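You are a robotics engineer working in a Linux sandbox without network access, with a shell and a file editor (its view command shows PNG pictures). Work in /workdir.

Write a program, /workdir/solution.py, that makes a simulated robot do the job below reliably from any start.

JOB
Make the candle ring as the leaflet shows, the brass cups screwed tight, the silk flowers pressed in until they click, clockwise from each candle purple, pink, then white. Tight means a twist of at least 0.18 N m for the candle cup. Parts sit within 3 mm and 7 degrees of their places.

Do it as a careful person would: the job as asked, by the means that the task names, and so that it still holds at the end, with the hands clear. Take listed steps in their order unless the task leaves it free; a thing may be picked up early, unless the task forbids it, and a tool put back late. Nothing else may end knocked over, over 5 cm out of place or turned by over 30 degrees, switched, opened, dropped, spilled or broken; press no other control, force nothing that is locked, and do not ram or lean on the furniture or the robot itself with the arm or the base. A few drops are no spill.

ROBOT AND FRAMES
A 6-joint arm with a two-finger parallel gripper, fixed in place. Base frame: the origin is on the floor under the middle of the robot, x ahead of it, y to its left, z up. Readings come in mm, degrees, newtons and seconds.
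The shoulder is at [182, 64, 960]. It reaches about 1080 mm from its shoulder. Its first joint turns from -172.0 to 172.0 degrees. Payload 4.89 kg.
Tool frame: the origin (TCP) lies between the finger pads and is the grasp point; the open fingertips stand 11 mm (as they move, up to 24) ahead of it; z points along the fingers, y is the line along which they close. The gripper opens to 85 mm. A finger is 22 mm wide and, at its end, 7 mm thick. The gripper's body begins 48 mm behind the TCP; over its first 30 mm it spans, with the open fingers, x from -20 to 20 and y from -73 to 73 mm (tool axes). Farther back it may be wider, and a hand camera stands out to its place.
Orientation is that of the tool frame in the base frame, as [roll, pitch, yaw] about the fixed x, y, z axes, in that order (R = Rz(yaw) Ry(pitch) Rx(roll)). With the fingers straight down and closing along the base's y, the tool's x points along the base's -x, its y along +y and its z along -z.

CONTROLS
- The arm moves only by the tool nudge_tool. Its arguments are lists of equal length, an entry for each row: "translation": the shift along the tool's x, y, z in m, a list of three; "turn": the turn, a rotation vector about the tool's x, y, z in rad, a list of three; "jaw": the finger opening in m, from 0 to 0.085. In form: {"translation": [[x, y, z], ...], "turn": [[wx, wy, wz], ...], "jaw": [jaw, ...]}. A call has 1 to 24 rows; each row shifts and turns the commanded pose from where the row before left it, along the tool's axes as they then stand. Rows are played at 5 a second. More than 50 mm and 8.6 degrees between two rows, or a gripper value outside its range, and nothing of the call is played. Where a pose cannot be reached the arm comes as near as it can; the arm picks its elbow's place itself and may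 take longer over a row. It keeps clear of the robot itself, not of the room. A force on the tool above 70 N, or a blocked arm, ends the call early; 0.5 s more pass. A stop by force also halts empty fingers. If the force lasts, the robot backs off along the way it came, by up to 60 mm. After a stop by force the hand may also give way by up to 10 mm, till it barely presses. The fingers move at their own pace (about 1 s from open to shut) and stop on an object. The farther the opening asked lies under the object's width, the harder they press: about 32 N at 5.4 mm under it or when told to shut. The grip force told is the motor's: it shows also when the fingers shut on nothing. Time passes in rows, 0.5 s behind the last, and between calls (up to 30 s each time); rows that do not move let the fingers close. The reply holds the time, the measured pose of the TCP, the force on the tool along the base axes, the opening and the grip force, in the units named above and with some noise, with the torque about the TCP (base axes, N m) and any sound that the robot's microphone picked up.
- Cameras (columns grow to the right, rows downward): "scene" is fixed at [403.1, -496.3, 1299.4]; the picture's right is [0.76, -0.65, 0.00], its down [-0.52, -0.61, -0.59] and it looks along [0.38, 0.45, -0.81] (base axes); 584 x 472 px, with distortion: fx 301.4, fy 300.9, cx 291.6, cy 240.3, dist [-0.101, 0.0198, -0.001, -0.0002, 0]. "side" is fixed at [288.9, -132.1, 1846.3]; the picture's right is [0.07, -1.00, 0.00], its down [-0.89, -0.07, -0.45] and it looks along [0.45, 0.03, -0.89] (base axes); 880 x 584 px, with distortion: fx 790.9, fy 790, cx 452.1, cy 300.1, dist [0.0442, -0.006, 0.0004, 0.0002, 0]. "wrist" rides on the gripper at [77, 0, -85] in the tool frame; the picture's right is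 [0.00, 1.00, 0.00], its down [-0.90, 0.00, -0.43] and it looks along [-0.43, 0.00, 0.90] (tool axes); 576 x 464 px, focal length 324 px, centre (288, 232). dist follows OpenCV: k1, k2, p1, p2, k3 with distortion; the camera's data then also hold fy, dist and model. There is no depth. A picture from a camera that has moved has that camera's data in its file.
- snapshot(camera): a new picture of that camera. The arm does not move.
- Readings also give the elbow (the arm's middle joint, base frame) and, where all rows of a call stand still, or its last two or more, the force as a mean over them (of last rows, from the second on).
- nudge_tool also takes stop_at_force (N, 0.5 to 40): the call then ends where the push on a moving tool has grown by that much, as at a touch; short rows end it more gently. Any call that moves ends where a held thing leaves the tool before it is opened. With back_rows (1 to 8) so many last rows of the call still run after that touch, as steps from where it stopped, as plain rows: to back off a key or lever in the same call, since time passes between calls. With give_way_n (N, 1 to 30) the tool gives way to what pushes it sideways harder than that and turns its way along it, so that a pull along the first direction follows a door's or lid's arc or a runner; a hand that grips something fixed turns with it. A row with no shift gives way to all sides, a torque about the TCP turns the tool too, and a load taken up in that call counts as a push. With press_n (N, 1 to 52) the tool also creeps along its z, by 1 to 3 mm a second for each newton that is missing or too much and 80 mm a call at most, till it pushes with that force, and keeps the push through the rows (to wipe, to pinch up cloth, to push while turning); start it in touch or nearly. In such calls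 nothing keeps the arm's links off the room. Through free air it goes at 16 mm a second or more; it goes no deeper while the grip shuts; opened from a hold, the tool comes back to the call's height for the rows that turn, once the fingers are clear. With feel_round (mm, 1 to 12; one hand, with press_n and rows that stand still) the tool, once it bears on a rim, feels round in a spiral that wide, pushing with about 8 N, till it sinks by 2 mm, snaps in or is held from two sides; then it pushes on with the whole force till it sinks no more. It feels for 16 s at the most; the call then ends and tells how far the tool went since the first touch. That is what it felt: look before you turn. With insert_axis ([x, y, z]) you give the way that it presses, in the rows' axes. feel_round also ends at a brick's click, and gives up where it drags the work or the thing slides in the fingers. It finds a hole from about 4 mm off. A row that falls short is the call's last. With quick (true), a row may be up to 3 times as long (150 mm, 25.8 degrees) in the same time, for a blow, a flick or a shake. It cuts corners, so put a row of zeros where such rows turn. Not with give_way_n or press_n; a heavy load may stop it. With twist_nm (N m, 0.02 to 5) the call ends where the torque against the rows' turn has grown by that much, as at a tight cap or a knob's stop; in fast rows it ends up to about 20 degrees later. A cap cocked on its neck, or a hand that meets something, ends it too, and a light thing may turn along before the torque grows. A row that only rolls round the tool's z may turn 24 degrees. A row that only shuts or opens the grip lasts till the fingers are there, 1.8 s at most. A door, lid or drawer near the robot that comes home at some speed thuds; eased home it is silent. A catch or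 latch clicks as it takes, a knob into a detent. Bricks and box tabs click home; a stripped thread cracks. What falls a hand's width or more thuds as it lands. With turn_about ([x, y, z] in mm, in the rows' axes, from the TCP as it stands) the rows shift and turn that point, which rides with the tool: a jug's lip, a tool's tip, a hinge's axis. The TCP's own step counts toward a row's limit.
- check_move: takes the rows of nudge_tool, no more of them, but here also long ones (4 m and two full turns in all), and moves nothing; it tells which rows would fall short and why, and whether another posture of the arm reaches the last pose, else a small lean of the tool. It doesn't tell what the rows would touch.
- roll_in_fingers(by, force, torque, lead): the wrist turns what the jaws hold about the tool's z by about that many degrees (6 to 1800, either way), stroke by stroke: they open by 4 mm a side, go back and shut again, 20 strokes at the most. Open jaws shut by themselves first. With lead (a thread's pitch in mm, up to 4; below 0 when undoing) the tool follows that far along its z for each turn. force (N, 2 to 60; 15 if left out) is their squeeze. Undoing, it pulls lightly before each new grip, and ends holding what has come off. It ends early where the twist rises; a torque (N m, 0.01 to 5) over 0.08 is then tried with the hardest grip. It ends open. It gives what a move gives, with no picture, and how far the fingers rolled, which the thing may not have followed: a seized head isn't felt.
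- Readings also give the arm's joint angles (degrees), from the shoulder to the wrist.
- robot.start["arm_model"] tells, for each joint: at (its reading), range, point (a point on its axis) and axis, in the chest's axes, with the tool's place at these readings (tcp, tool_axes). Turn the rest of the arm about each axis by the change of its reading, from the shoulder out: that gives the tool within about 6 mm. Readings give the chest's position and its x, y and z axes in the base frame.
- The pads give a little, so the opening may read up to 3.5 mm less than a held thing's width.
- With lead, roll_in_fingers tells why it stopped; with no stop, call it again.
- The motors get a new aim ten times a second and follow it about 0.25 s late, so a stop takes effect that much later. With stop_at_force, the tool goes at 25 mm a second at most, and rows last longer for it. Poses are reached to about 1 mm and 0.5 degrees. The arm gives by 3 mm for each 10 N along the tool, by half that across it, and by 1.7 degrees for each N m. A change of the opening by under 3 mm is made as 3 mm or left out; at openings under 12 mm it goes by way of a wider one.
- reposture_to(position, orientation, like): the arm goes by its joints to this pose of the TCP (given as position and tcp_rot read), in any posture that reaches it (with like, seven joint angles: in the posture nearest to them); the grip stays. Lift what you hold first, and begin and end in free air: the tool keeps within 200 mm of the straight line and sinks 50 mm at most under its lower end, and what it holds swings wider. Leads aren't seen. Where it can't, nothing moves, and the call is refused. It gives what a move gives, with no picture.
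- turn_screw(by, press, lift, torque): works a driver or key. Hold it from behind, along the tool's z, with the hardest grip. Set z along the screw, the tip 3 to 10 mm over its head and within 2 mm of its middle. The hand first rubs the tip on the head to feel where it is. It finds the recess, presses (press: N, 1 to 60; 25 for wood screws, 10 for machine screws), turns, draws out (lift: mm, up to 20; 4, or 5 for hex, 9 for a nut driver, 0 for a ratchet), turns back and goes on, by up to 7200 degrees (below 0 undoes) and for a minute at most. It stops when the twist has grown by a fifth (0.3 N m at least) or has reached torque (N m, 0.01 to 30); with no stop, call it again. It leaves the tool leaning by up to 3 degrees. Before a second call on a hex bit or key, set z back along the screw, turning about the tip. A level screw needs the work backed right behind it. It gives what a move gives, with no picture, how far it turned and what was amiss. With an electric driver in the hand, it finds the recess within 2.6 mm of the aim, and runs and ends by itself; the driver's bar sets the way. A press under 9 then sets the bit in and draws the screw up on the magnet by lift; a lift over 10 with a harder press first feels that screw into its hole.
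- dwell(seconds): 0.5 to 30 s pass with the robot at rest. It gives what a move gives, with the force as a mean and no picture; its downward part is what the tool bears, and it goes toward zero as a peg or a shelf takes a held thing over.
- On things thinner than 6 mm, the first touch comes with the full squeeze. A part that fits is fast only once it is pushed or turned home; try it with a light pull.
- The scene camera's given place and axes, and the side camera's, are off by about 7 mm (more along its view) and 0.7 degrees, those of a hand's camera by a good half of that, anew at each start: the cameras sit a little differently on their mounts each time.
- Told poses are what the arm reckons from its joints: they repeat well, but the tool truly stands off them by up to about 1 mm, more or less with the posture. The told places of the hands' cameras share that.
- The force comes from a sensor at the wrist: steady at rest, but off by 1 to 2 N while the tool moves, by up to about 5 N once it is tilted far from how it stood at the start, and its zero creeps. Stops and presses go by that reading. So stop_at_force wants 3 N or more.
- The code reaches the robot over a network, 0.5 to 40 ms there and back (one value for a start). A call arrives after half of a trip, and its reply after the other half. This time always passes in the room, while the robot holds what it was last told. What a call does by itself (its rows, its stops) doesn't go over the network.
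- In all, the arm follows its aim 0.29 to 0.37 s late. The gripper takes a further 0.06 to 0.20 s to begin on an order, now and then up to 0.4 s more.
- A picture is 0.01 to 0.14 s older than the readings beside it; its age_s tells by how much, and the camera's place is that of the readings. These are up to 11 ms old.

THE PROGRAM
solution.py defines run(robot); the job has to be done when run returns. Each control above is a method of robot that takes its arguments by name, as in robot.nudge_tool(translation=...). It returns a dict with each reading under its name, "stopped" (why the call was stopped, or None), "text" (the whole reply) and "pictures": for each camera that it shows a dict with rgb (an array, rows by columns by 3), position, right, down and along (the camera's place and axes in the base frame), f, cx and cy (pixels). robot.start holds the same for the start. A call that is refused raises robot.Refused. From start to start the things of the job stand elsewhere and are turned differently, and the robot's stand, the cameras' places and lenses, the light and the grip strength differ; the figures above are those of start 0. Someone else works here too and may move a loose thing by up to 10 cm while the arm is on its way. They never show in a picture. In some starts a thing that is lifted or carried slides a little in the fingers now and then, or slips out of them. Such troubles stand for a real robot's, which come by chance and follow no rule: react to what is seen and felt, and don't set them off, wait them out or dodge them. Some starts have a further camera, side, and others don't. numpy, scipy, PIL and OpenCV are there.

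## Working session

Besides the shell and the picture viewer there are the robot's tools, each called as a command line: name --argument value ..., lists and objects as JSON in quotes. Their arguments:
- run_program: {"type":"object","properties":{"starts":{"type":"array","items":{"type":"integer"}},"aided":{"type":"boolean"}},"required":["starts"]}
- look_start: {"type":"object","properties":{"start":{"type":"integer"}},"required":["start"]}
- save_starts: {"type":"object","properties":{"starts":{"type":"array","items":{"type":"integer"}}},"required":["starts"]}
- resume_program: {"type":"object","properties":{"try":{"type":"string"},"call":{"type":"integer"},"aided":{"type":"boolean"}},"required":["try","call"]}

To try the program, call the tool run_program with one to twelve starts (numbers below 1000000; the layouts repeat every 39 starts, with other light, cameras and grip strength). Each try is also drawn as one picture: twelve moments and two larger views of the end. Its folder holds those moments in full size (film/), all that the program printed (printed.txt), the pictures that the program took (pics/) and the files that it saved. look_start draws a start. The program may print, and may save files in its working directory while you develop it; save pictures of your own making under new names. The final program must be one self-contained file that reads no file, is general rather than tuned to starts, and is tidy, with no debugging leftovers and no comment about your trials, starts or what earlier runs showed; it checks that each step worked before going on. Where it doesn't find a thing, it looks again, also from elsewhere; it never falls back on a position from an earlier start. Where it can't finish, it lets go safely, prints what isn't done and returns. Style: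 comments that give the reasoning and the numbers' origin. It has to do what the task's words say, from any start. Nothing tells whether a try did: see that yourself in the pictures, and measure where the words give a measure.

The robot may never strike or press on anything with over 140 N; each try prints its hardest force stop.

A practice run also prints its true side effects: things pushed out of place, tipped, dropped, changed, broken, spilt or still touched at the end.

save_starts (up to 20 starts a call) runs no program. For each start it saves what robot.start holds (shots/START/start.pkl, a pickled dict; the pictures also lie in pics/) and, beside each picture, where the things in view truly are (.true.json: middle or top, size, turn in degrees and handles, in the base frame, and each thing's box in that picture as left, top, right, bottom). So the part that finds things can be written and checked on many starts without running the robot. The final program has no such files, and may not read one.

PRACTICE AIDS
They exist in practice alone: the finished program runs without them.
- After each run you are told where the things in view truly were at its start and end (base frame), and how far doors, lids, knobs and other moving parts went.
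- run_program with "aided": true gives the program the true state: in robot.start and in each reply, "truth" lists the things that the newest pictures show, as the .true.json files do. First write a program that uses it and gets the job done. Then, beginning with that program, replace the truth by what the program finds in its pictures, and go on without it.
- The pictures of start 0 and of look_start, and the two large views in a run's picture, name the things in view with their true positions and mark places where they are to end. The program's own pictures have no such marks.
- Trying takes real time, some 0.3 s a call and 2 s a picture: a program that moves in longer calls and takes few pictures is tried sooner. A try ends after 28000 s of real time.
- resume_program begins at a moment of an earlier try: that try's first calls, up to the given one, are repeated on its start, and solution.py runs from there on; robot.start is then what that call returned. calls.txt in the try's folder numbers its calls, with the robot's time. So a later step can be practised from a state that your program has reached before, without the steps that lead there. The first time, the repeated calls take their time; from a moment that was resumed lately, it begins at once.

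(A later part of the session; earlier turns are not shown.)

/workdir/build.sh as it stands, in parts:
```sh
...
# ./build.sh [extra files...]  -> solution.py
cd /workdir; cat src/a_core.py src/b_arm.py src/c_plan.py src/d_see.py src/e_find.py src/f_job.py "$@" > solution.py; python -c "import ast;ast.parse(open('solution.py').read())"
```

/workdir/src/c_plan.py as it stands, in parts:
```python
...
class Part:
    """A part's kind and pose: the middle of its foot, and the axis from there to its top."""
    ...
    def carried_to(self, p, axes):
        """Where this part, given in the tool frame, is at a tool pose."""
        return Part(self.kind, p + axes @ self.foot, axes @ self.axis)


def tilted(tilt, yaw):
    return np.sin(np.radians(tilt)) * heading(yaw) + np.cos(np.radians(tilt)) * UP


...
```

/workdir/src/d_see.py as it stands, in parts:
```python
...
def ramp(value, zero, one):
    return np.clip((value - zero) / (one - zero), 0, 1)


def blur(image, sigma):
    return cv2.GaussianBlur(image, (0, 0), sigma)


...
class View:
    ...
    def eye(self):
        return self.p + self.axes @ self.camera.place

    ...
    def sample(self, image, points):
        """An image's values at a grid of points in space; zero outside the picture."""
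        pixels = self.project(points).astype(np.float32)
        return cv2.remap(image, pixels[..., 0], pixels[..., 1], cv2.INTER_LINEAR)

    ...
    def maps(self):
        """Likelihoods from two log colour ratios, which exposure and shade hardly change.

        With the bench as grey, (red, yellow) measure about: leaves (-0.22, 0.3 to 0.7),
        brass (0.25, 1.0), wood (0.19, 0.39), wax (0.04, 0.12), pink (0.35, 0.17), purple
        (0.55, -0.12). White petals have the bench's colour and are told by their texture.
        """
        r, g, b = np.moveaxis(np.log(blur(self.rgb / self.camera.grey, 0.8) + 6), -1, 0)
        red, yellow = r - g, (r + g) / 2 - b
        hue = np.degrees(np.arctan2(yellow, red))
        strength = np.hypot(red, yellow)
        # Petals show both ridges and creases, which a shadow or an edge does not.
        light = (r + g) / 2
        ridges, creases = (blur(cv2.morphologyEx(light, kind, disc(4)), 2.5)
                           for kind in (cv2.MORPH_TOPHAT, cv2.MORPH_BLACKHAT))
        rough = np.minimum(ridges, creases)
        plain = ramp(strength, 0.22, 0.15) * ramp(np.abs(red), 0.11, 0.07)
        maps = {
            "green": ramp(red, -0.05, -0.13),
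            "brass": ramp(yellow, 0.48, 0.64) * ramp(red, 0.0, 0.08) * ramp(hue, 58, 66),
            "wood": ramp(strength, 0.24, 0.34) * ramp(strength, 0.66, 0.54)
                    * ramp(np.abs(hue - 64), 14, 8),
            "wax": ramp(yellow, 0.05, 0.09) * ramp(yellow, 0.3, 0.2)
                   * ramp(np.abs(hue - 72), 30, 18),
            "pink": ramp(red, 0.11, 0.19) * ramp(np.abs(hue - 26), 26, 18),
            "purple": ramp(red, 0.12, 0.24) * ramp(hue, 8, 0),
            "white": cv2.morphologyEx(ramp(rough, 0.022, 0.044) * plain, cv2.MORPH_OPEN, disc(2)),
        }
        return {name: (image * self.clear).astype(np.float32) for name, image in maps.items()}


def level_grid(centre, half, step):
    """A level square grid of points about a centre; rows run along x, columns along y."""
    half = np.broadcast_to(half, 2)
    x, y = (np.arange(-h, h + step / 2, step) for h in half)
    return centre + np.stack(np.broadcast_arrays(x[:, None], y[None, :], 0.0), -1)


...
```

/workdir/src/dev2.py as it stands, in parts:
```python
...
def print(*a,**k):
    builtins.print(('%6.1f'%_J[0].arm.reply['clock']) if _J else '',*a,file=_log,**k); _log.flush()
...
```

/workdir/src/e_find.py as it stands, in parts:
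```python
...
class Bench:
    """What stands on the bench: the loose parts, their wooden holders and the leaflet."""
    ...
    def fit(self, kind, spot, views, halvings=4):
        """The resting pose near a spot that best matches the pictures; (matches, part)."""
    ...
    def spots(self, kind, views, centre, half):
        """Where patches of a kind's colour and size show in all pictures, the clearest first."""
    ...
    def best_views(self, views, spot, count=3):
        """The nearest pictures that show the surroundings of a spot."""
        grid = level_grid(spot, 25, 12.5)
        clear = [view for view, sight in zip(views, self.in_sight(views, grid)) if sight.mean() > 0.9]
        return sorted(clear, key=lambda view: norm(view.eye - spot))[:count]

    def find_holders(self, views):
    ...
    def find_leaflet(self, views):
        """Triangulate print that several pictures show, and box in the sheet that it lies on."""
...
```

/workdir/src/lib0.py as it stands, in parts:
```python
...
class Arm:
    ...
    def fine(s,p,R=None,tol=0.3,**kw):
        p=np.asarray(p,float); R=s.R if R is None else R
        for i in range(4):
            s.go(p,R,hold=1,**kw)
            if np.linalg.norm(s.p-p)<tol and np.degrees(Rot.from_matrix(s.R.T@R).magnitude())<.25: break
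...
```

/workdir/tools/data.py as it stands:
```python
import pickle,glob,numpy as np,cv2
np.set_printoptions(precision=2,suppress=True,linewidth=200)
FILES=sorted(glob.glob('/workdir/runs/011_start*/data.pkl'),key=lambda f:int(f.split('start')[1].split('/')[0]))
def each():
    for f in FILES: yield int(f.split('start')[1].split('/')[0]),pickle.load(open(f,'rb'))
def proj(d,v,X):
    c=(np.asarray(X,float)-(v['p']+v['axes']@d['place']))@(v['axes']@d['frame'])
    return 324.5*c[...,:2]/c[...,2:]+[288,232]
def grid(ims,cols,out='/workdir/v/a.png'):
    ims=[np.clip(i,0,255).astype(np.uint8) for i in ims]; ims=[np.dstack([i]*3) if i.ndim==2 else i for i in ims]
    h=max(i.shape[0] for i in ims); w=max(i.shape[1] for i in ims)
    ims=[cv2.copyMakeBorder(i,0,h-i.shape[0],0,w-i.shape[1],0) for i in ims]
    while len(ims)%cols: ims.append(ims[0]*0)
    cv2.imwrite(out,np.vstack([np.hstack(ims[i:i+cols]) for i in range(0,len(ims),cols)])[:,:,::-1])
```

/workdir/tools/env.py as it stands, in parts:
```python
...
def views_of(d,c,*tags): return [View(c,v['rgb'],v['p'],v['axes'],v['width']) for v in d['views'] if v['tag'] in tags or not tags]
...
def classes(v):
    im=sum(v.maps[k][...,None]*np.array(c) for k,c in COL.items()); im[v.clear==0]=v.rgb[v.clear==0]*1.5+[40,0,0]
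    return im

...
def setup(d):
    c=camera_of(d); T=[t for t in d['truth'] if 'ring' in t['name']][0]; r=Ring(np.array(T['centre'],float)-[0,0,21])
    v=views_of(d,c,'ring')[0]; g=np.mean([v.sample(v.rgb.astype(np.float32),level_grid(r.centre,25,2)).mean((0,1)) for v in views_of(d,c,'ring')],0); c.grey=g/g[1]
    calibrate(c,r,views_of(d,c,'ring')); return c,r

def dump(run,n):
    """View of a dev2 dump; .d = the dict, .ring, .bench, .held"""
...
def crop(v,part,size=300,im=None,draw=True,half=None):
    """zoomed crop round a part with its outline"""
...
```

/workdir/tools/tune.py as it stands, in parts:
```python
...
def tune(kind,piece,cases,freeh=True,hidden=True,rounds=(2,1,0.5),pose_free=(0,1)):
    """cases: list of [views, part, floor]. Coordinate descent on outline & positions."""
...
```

View /workdir/v/a.png

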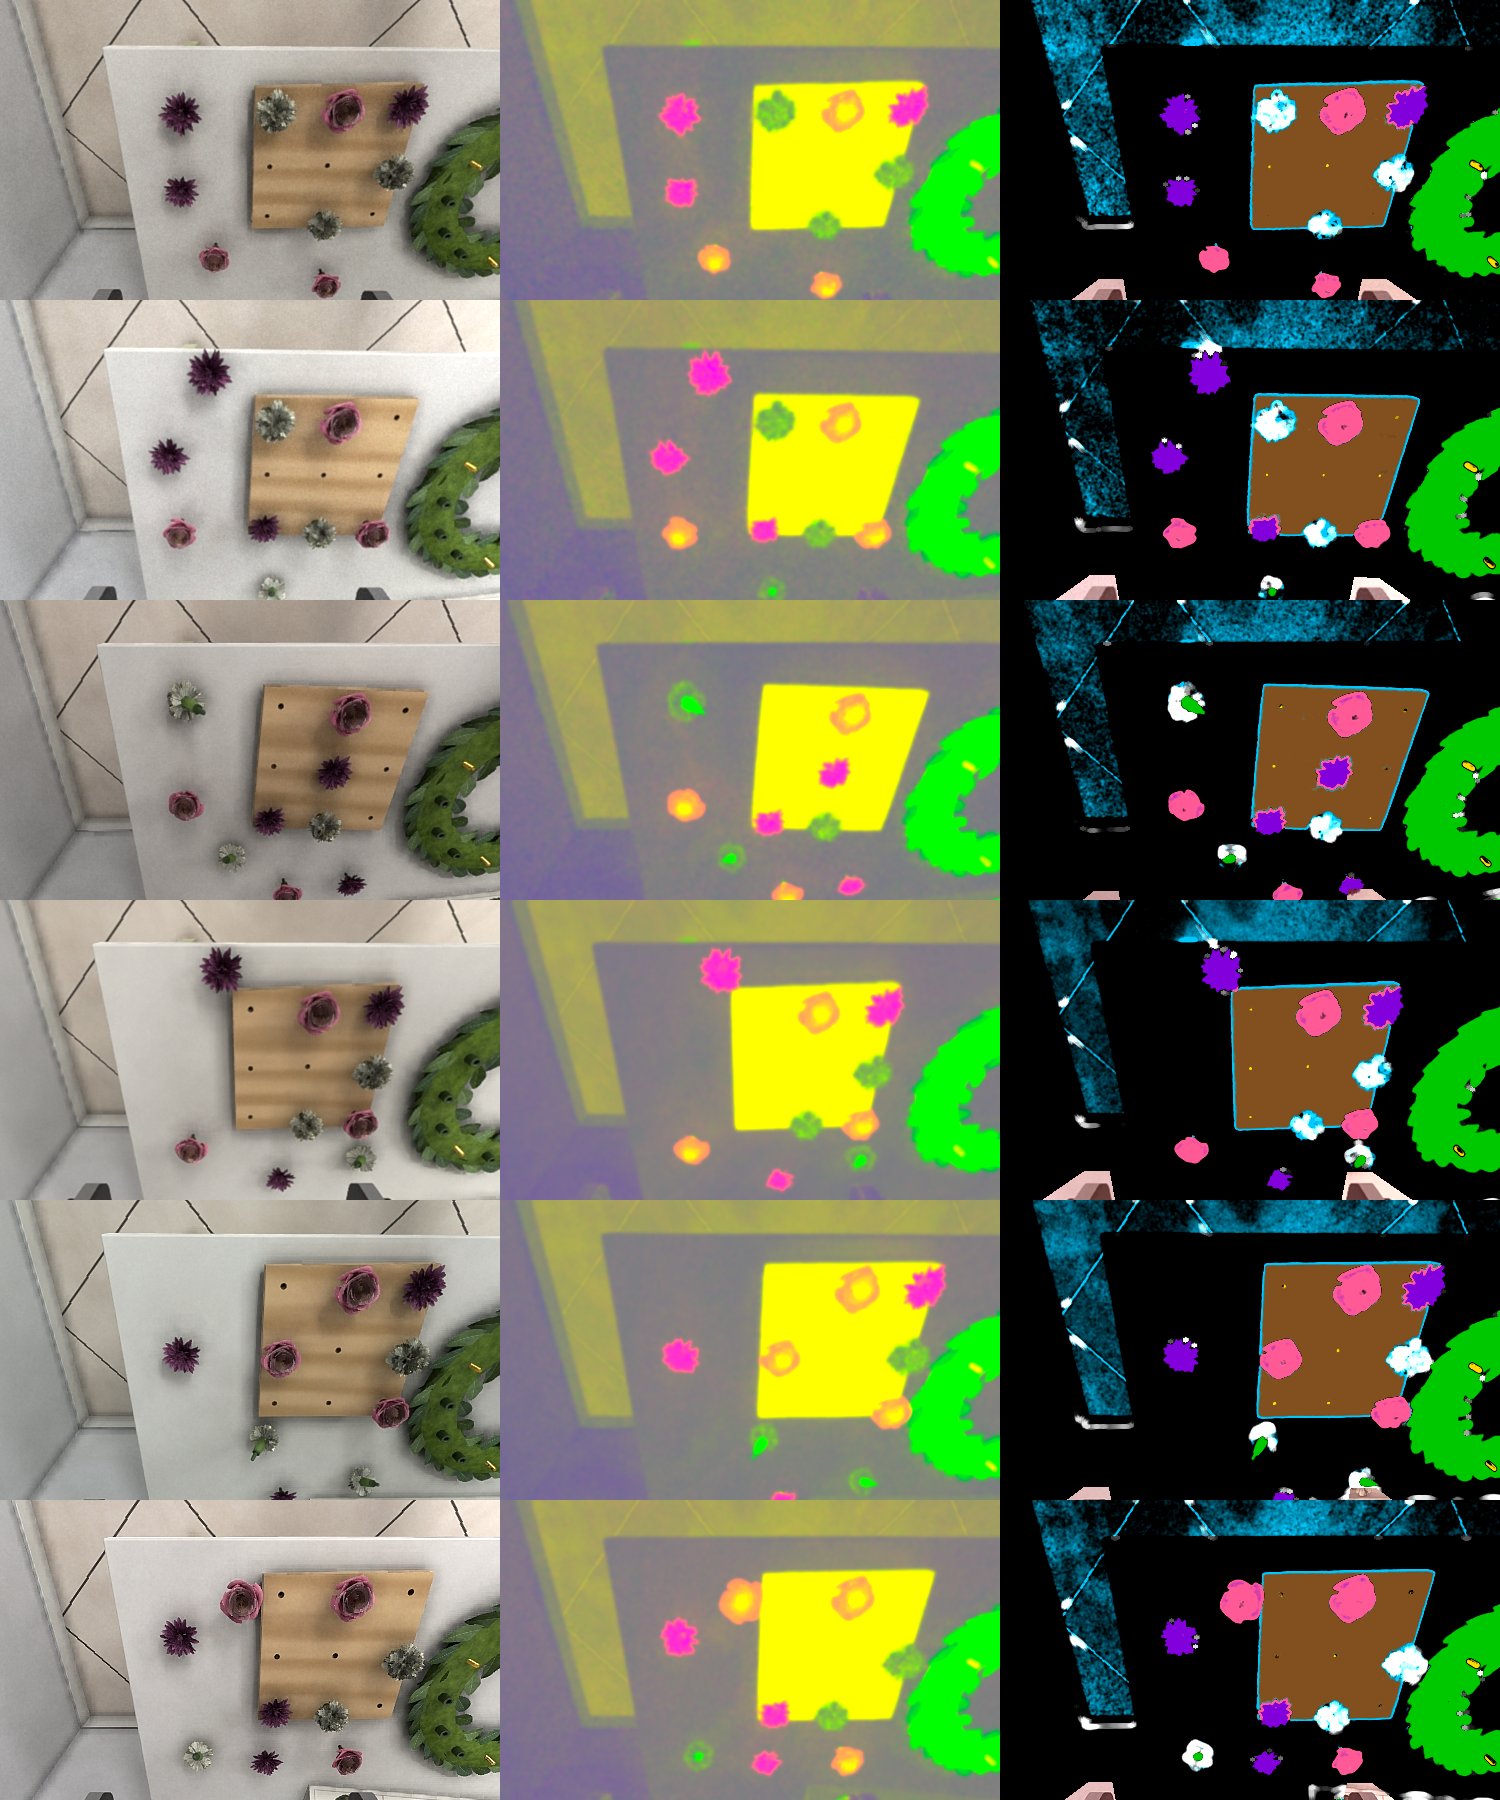

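```bash
cd /workdir; cat > /tmp/c.py <<'EOF'
exec(open('/workdir/tools/env.py').read())
ims=[]
C={2:[(32,-300,0)],13:[(47,-302,0),(183,-351,1)],23:[(-47,-242,0)],34:[(100,-480,1)],25:[(190,-240,1)]}
for s,d in each():
    if s not in C: continue
    c,r=setup(d); b=Bench(r); V=views_of(d,c,'near')+views_of(d,c,'far')[1:3]; b.find_leaflet(V); b.find_holders(V)
    print(s,[(x-r.centre)[:2].round() for x in b.spots('white',V,r.centre+[60,0,0],(330,660))])
    for x,y,_ in C[s]:
        spot=r.centre+[x,y,40]; vs=b.best_views(V,spot); m,p=b.fit('white',spot,vs,2); print('  ',m,p.foot,p.tilt)
        for v in (vs+vs+vs)[:3]:
            R,G,B=np.moveaxis(np.log(blur(v.rgb/c.grey,1.5)+6),-1,0); red,yel=R-G,(R+G)/2-B
            ims+=[crop(v,p,200,draw=False),crop(v,p,200,im=classes(v)),crop(v,p,200,im=np.dstack([(yel-red)*1500]*3),draw=False)]
grid(ims,9)
EOF
python /tmp/c.py
```

```text
2 [array([-130., -388.]), array([-122., -392.]), array([  48., -308.]), array([220., 150.]), array([ -52., -220.]), array([ -40., -220.]), array([  32., -300.]), array([ 268., -105.]), array([240.,  18.]), array([205., 150.]), array([ 238., -105.]), array([255.,  22.]), array([ -85., -660.]), array([ 292., -105.]), array([210.,   5.])]
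   [ 0.31  0.04 -0.07] [ 624.7  -399.21  746.  ] 0.0
13 [array([-118., -385.]), array([-110., -390.]), array([  65., -305.]), array([212.,  45.]), array([  48., -300.]), array([ 258., -212.]), array([ 178., -345.]), array([220.,  52.]), array([232., -85.]), array([248., -90.]), array([ 232., -195.]), array([ 155., -322.]), array([  30., -660.]), array([ -80., -660.]), array([-195., -465.])]
   [ 0.32 -0.15  0.02] [ 688.   -356.25  746.  ] 0.0
   [ 0.17 -0.2  -0.01] [ 806.23 -418.83  800.21] 145.0
23 [array([237.,  70.]), array([ -32., -242.]), array([  55., -330.]), array([ -45., -242.]), array([  40., -320.]), array([ 112., -200.]), array([ 272., -188.]), array([245.,  75.]), array([252., -60.]), array([ 242., -182.]), array([  30., -660.]), array([267., -63.]), array([  90., -188.]), array([ -80., -660.]), array([ 300., -202.])]
   [ 0.27  0.12 -0.17] [ 745.03 -333.52  746.  ] 0.0
25 [array([  58., -378.]), array([ -80., -207.]), array([205.,  58.]), array([ -70., -207.]), array([ 195., -205.]), array([  42., -358.]), array([202., -78.]), array([218.,  65.]), array([ 162., -192.]), array([ 145., -192.]), array([175., -80.]), array([218., -82.]), array([  18., -660.]), array([ -92., -645.])]
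   [-0.01  0.55  0.41] [ 892.2  -371.79  744.  ] 65.0
34 [array([  18., -288.]), array([228.,  52.]), array([ -68., -208.]), array([  32., -295.]), array([ -58., -210.]), array([208., -78.]), array([ 195., -205.]), array([ 105., -478.]), array([200.,  65.]), array([  95., -473.]), array([245.,  52.]), array([  28., -660.]), array([ 170., -190.]), array([178., -80.]), array([225., -88.]), array([390., 532.]), array([ -88., -660.]), array([ 200., -142.]), array([ -95., -630.]), array([215., -12.])]
   [0.59 0.42] [ 790.06 -596.37  803.23] 150.0
```

View /workdir/v/a.png

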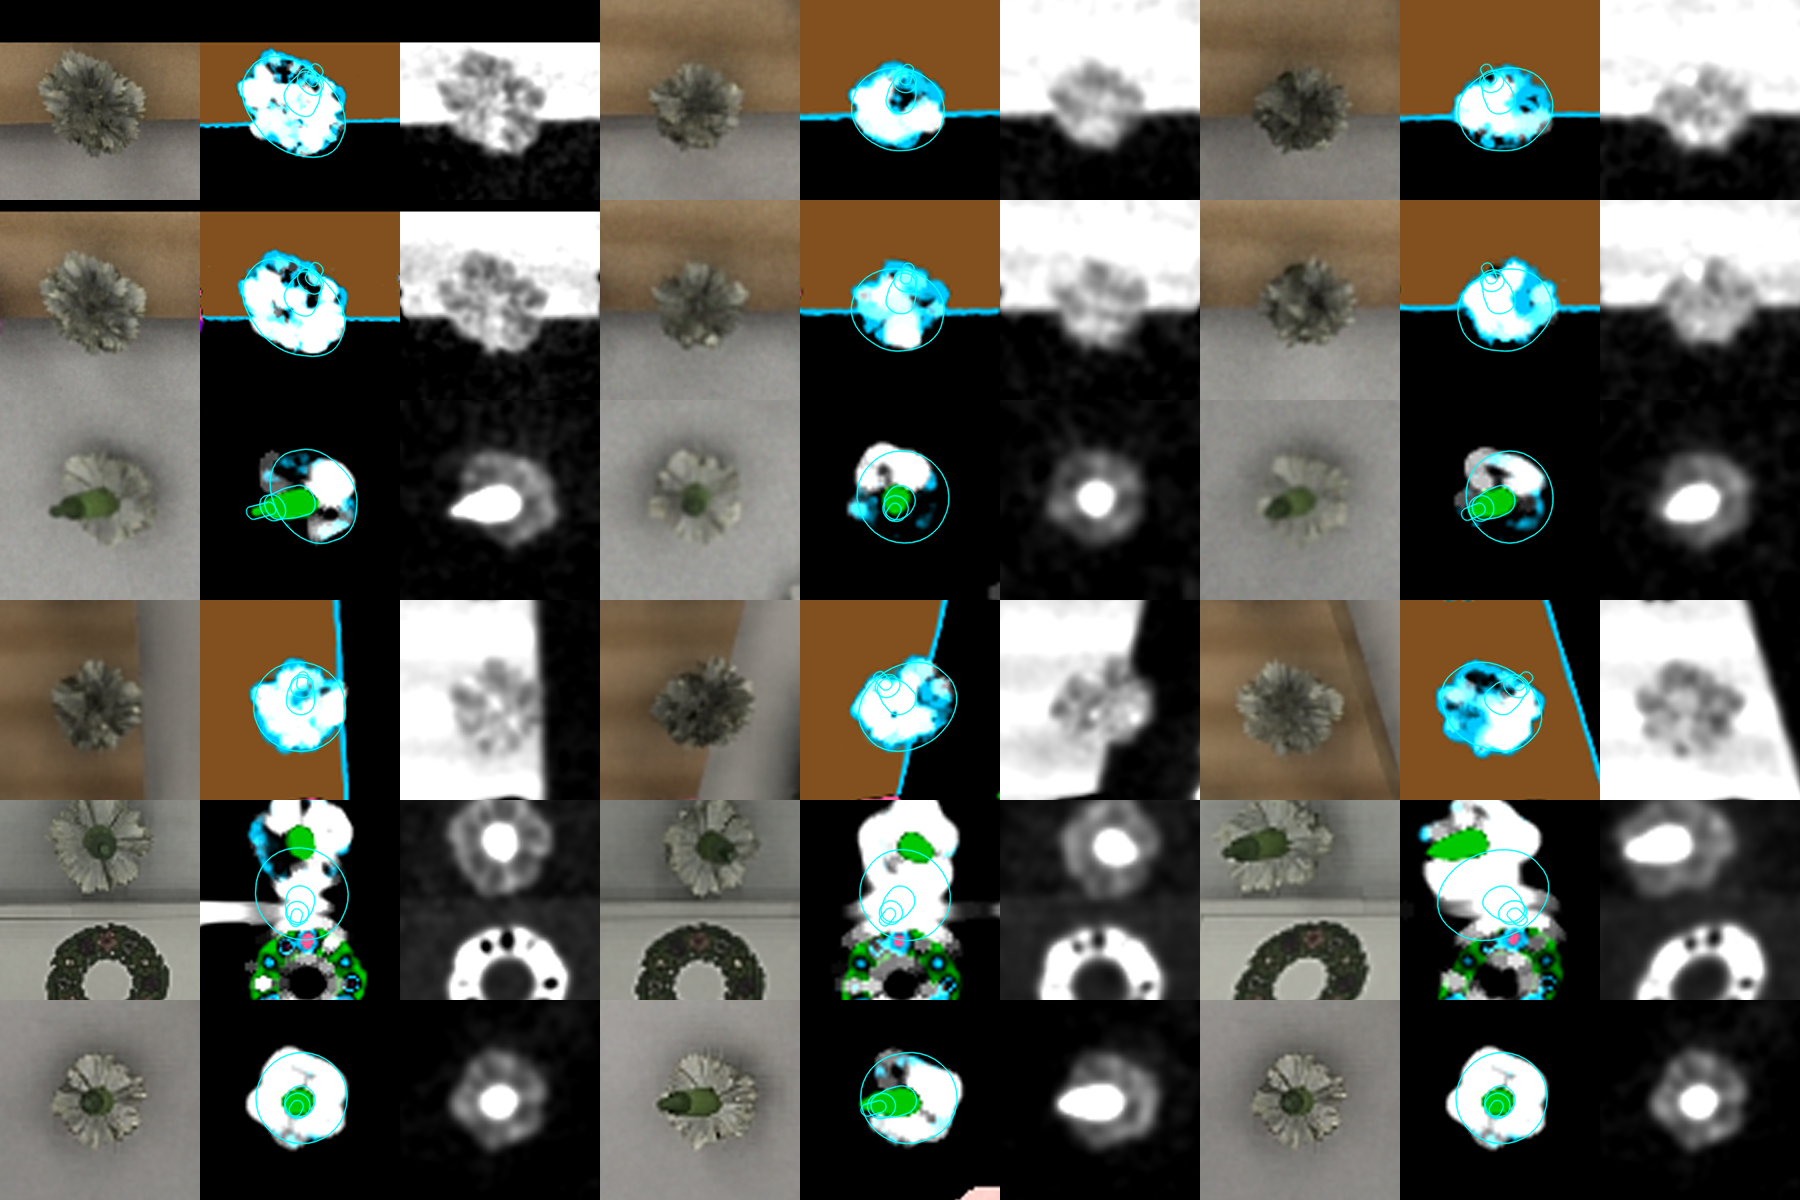

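```bash
cd /workdir; cat > /tmp/c.py <<'EOF'
exec(open('/workdir/tools/env.py').read())
for s,d in each():
    c,r=setup(d); V=views_of(d,c,'near'); out=[]
    for v in V+views_of(d,c,'ring')[:2]:
        R,G,B=np.moveaxis(np.log(blur(v.rgb/c.grey,1.5)+6),-1,0); red,yel=(R-G).astype(np.float32),((R+G)/2-B).astype(np.float32)
        g=level_grid(r.centre,(130,520),4); ok=v.sample(v.clear,g)>.99; a,b=v.sample(red,g),v.sample(yel,g); ok&=np.hypot(a,b)<0.07
        out.append('%3d %3d [%3d %3d]'%(1e3*np.median(a[ok]),1e3*np.median(b[ok]),*(1e3*np.percentile((b-a)[ok],[10,90]))))
    print('%2d'%s,c.grey,' | '.join(out))
EOF
python /tmp/c.py
```

```text
 2 [1.02 1.   0.96]   5   9 [ -7  19] |   5   9 [ -7  21] |   2   8 [ -4  19] |  -1   3 [ -4  19] |  -2   0 [ -4  19] |   1   8 [ -3  20] |   0   3 [ -5  23]
 7 [1.06 1.   0.96]   6   6 [-12  15] |   4   5 [-10  14] |   0   1 [ -8  11] |  -2  -1 [ -8  11] |  -3  -5 [ -9  11] |   0   3 [ -5  12] |  -1   0 [ -7  14]
11 [1.07 1.   0.92]   7  10 [ -5  18] |   4   8 [ -5  19] |   1   4 [ -6  13] |  -2   0 [ -7  13] |  -3  -2 [ -7  12] |   2   8 [ -4  18] |  -1   2 [ -7  15]
13 [1.01 1.   0.98]   7   6 [-12  14] |   4   4 [-11  16] |   1   2 [ -6  15] |  -1   0 [ -5  15] |  -2   0 [ -5  15] |   0   4 [ -4  18] |  -1   1 [ -6  19]
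19 [1.03 1.   0.96]   5   3 [-12  14] |   3   2 [-11  15] |   0   1 [ -9  14] |  -2  -1 [ -8  13] |  -3  -4 [ -9  13] |   0   2 [ -7  14] |   0   1 [ -9  17]
23 [1.02 1.   0.95]   6   6 [ -9  14] |   4   5 [ -9  13] |   2   1 [ -8  10] |   0  -2 [ -9  10] |  -1  -4 [ -9   9] |   1   4 [ -7  13] |   0   0 [ -8  12]
25 [0.99 1.   0.96]   3   7 [ -6  17] |   2   6 [ -5  19] |   1   6 [ -2  18] |  -1   3 [ -2  17] |  -1   2 [ -3  16] |   0   7 [ -1  18] |   0   5 [ -3  20]
28 [1.   1.   0.99]   5   6 [ -7  14] |   4   6 [ -6  17] |   2   4 [ -5  16] |   0   2 [ -5  15] |  -1   0 [ -5  16] |   1   5 [ -3  16] |   1   2 [ -7  16]
34 [1.01 1.   0.97]   9   9 [-11  18] |   7   6 [-10  18] |   4   5 [ -7  16] |   1   2 [ -6  15] |   0   1 [ -6  14] |   3   7 [ -5  17] |   1   3 [ -6  17]
37 [1.   1.   0.99]   4   6 [ -6  15] |   3   6 [ -6  16] |   0   3 [ -4  16] |  -2   1 [ -4  15] |  -3   0 [ -5  14] |   0   4 [ -3  18] |   0   2 [ -4  19]
```

```bash
cd /workdir; python - <<'EOF'
s=open('src/d_see.py').read()
s=s.replace('''        brass (0.25, 1.0), wood (0.19, 0.39), wax (0.04, 0.12), pink (0.35, 0.17), purple
        (0.55, -0.12). White petals have the bench's colour and are told by their texture.''','''        brass (0.25, 1.0), wood (0.19, 0.39), wax (0.04, 0.12), pink (0.35, 0.17), purple
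        (0.55, -0.12), white petals (0, 0.05 to 0.14); texture tells these from wax.''')
s=s.replace('''        plain = ramp(strength, 0.22, 0.15) * ramp(np.abs(red), 0.11, 0.07)
''','''        olive = ramp(blur(yellow - red, 1.2), 0.022, 0.045) * ramp(red, 0.11, 0.07) * ramp(red, -0.13, -0.05)
''')
s=s.replace('ramp(rough, 0.022, 0.044) * plain','ramp(rough, 0.008, 0.018) * olive')
open('src/d_see.py','w').write(s)
EOF
cat > /tmp/c.py <<'EOF'
exec(open('/workdir/tools/env.py').read())
ims=[]
for s,d in each():
    if s not in (13,25,34): continue
    c,r=setup(d); V=views_of(d,c,'near')
    for y in (-440,220):
        v=min(V,key=lambda v:abs(v.eye[1]-r.centre[1]-y))
        sl=np.s_[0:400,:]
        ims+=[(v.rgb*1.3)[sl],np.dstack([v.maps['white'],v.maps['white']*.7+v.maps['green']*.5,v.maps['white']*.7+v.maps['wax']*.4])[sl]*255]
grid(ims,4)
EOF
python /tmp/c.py; cp v/a.png v/b.png; python /tmp/t.py white
```

```text
2 t 3.9 holders [(2, [214.0, 215.0]), (90, [222.0, 77.0])]
      white 0.77 t0 e-131,-386 | 0.76? t0 e-132,-387 | 0.73 t0 e-52,-219 | 0.73? t0 e-52,-219 | 0.72 t0 e30,-300 | 0.72? t0 e31,-299 | -0.00? t0 e223,155
7 t 3.9 holders [(88, [214.0, 215.0]), (90, [224.0, 77.0])]
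      white 0.74 t0 e-151,-381 | 0.73? t0 e-150,-380 | 0.69 t145 e-95,-477 | 0.68? t140 e-96,-476 | 0.67 t50 e17,-307 | 0.66? t0 e16,-306
11 t 3.9 holders [(1, [215.0, 216.0]), (5, [76.0, 227.0])]
      white 0.75 t0 e-35,-210 | 0.74? t0 e-34,-210 | 0.63 t140 e-36,-488 | 0.62? t145 e-36,-488 | 0.61 t115 e-126,-422 | 0.60? t130 e-126,-423 | 0.31? t45 e250,95
13 t 3.8 holders [(90, [212.0, 214.0]), (1, [74.0, 223.0])]
      white 0.73 t0 e-118,-384 | 0.73? t0 e-118,-382 | 0.72 t0 e46,-301 | 0.71? t0 e47,-302 | 0.50 t145 e189,-354 | 0.48? t150 e188,-355 | -0.32? t0 e268,-207
19 t 4.0 holders [(88, [214.0, 215.0]), (87, [224.0, 74.0])]
      white 0.78 t0 e30,-294 | 0.77? t0 e31,-294 | 0.72 t150 e-142,-491 | 0.71? t145 e-143,-491 | 0.61 t150 e106,-430 | 0.60? t150 e106,-430 | 0.23? t45 e205,213
23 t 3.7 holders [(2, [215.0, 214.0]), (0, [74.0, 224.0])]
      white 0.74 t0 e39,-322 | 0.74? t0 e38,-322 | 0.69 t0 e-47,-242 | 0.69? t0 e-47,-242 | 0.58 t145 e121,-208 | 0.00? t0 e239,73
25 t 4.1 holders [(1, [214.0, 217.0]), (9, [77.0, 226.0])]
      white 0.76 t0 e-80,-207 | 0.75? t0 e-80,-205 | 0.68 t140 e66,-383 | 0.65 t140 e156,-201 | 0.64? t140 e156,-201 | 0.56? t145 e68,-380 | 0.07? t0 e213,59
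28 t 3.9 holders [(3, [214.0, 215.0]), (8, [73.0, 226.0])]
      white 0.72 t0 e11,-288 | 0.72? t0 e10,-287 | 0.71 t150 e24,-441 | 0.65? t140 e24,-440 | 0.64 t150 e130,-252 | 0.27? t50 e208,191
34 t 3.6 holders [(90, [217.0, 214.0]), (90, [224.0, 74.0])]
      white 0.76 t50 e18,-289 | 0.76? t0 e17,-287 | 0.75 t0 e-65,-207 | 0.75? t0 e-65,-207 | 0.70 t145 e110,-490 | 0.64? t150 e107,-488
37 t 4.0 holders [(7, [215.0, 214.0]), (5, [76.0, 226.0])]
      white 0.76 t50 e19,-312 | 0.75? t0 e18,-312 | 0.74 t0 e-75,-239 | 0.74? t0 e-75,-239 | 0.71 t150 e-147,-498 | 0.67? t145 e-148,-496 | 0.03? t0 e218,49
```

View /workdir/v/b.png

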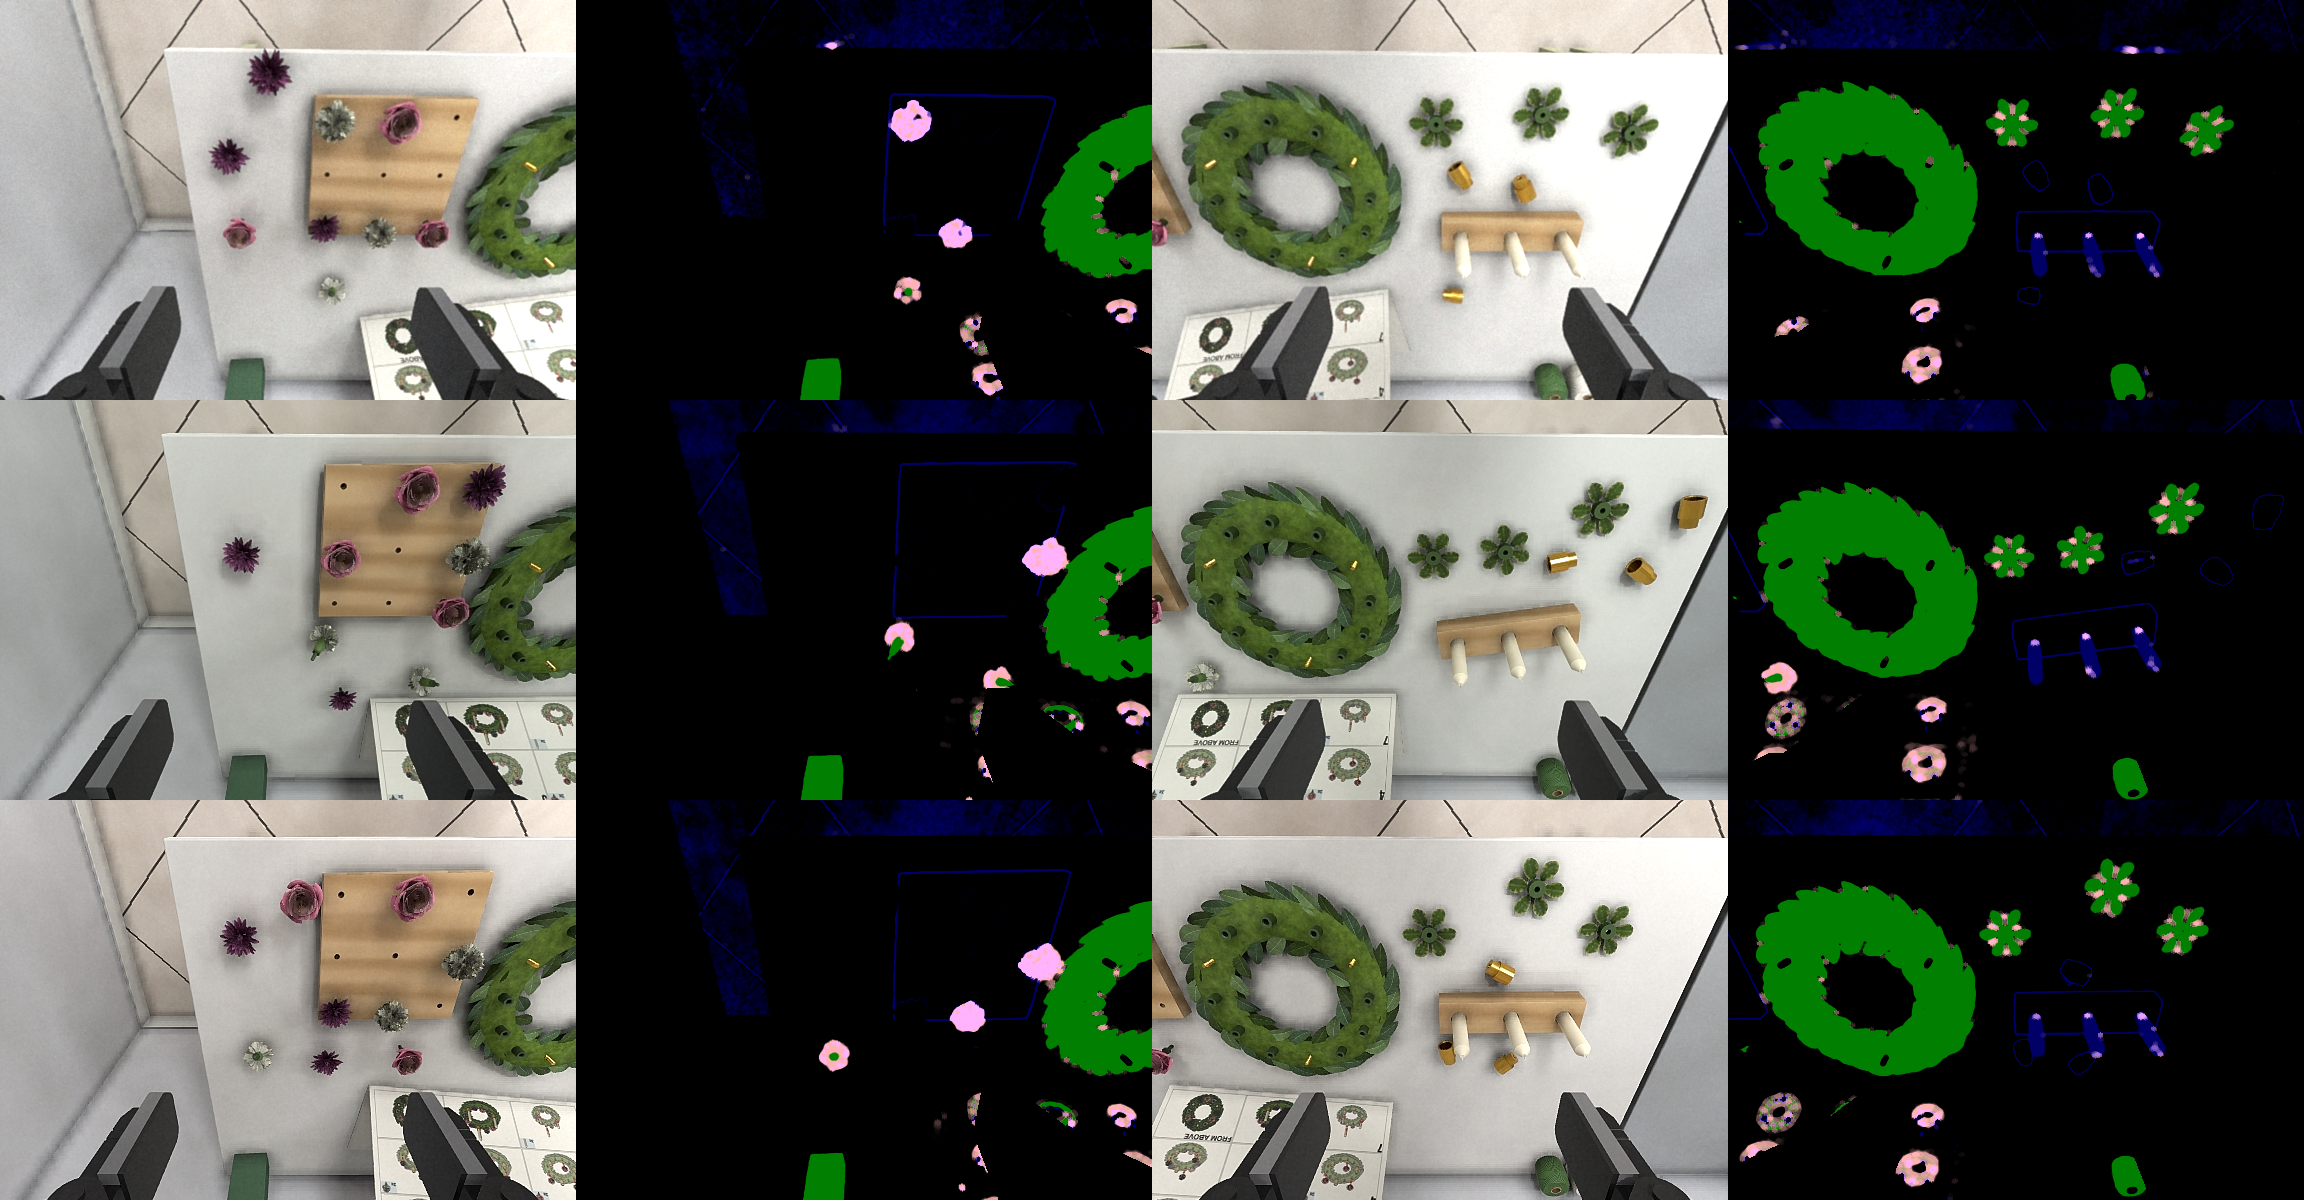

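```bash
cd /workdir
cat > /tmp/a.py <<'EOF'
exec(open('/workdir/tools/tune.py').read())
R='012_start0'
D=lambda *n:[dump(R,k) for k in n]
cases=[[D(38,39,40),Part('cup',[726,212.7,753.9],tilted(90,-177)),739.9],[D(46,47,48),Part('cup',[947,287.2,753.9],tilted(90,23)),739.9],[D(41,42,43),Part('cup',[682,209.5,739.9]),739.9],[D(55,56,57),Part('cup',[682.8,209.9,739.9]),739.9],[D(69,70,71),Part('cup',[681.6,209,739.9]),739.9]]
ims=[crop(v,c[1]) for c in cases[1:4] for v in c[0]]
for n in (44,58,72):
    v=dump(R,n); h=Part('cup',v.held.foot,[0,0,-1]).carried_to(v.p,v.axes); ims+=[crop(v,h),crop(v,h,draw=False),crop(v,h,im=classes(v))]
tune('cup',0,cases,rounds=(1,.5)); tune('cup',1,cases,rounds=(1,.5))
grid(ims,6)
EOF
python /tmp/a.py
```

```text
cup [[0.5, 10.5], [11.0, 9.5]]
   [726.5 212.7 753.9] [0.97 0.96 0.97]
   [947.5 287.7 753.9] [0.97 0.95 0.98]
   [681.5 210.  739.9] [0.98 0.92 0.96]
   [682.8 209.9 739.9] [0.95 0.98 0.93]
   [681.1 208.5 739.9] [0.94 0.97 0.91]
cup [[12.0, 12.5], [35.5, 14.0]]
   [726.  212.7 753.9] [0.99 0.97 0.97]
   [947.  287.7 753.9] [0.99 0.98 0.99]
   [681.5 210.  739.9] [0.99 0.94 0.98]
   [682.8 209.9 739.9] [0.97 0.99 0.96]
   [681.1 208.5 739.9] [0.96 0.99 0.95]
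```

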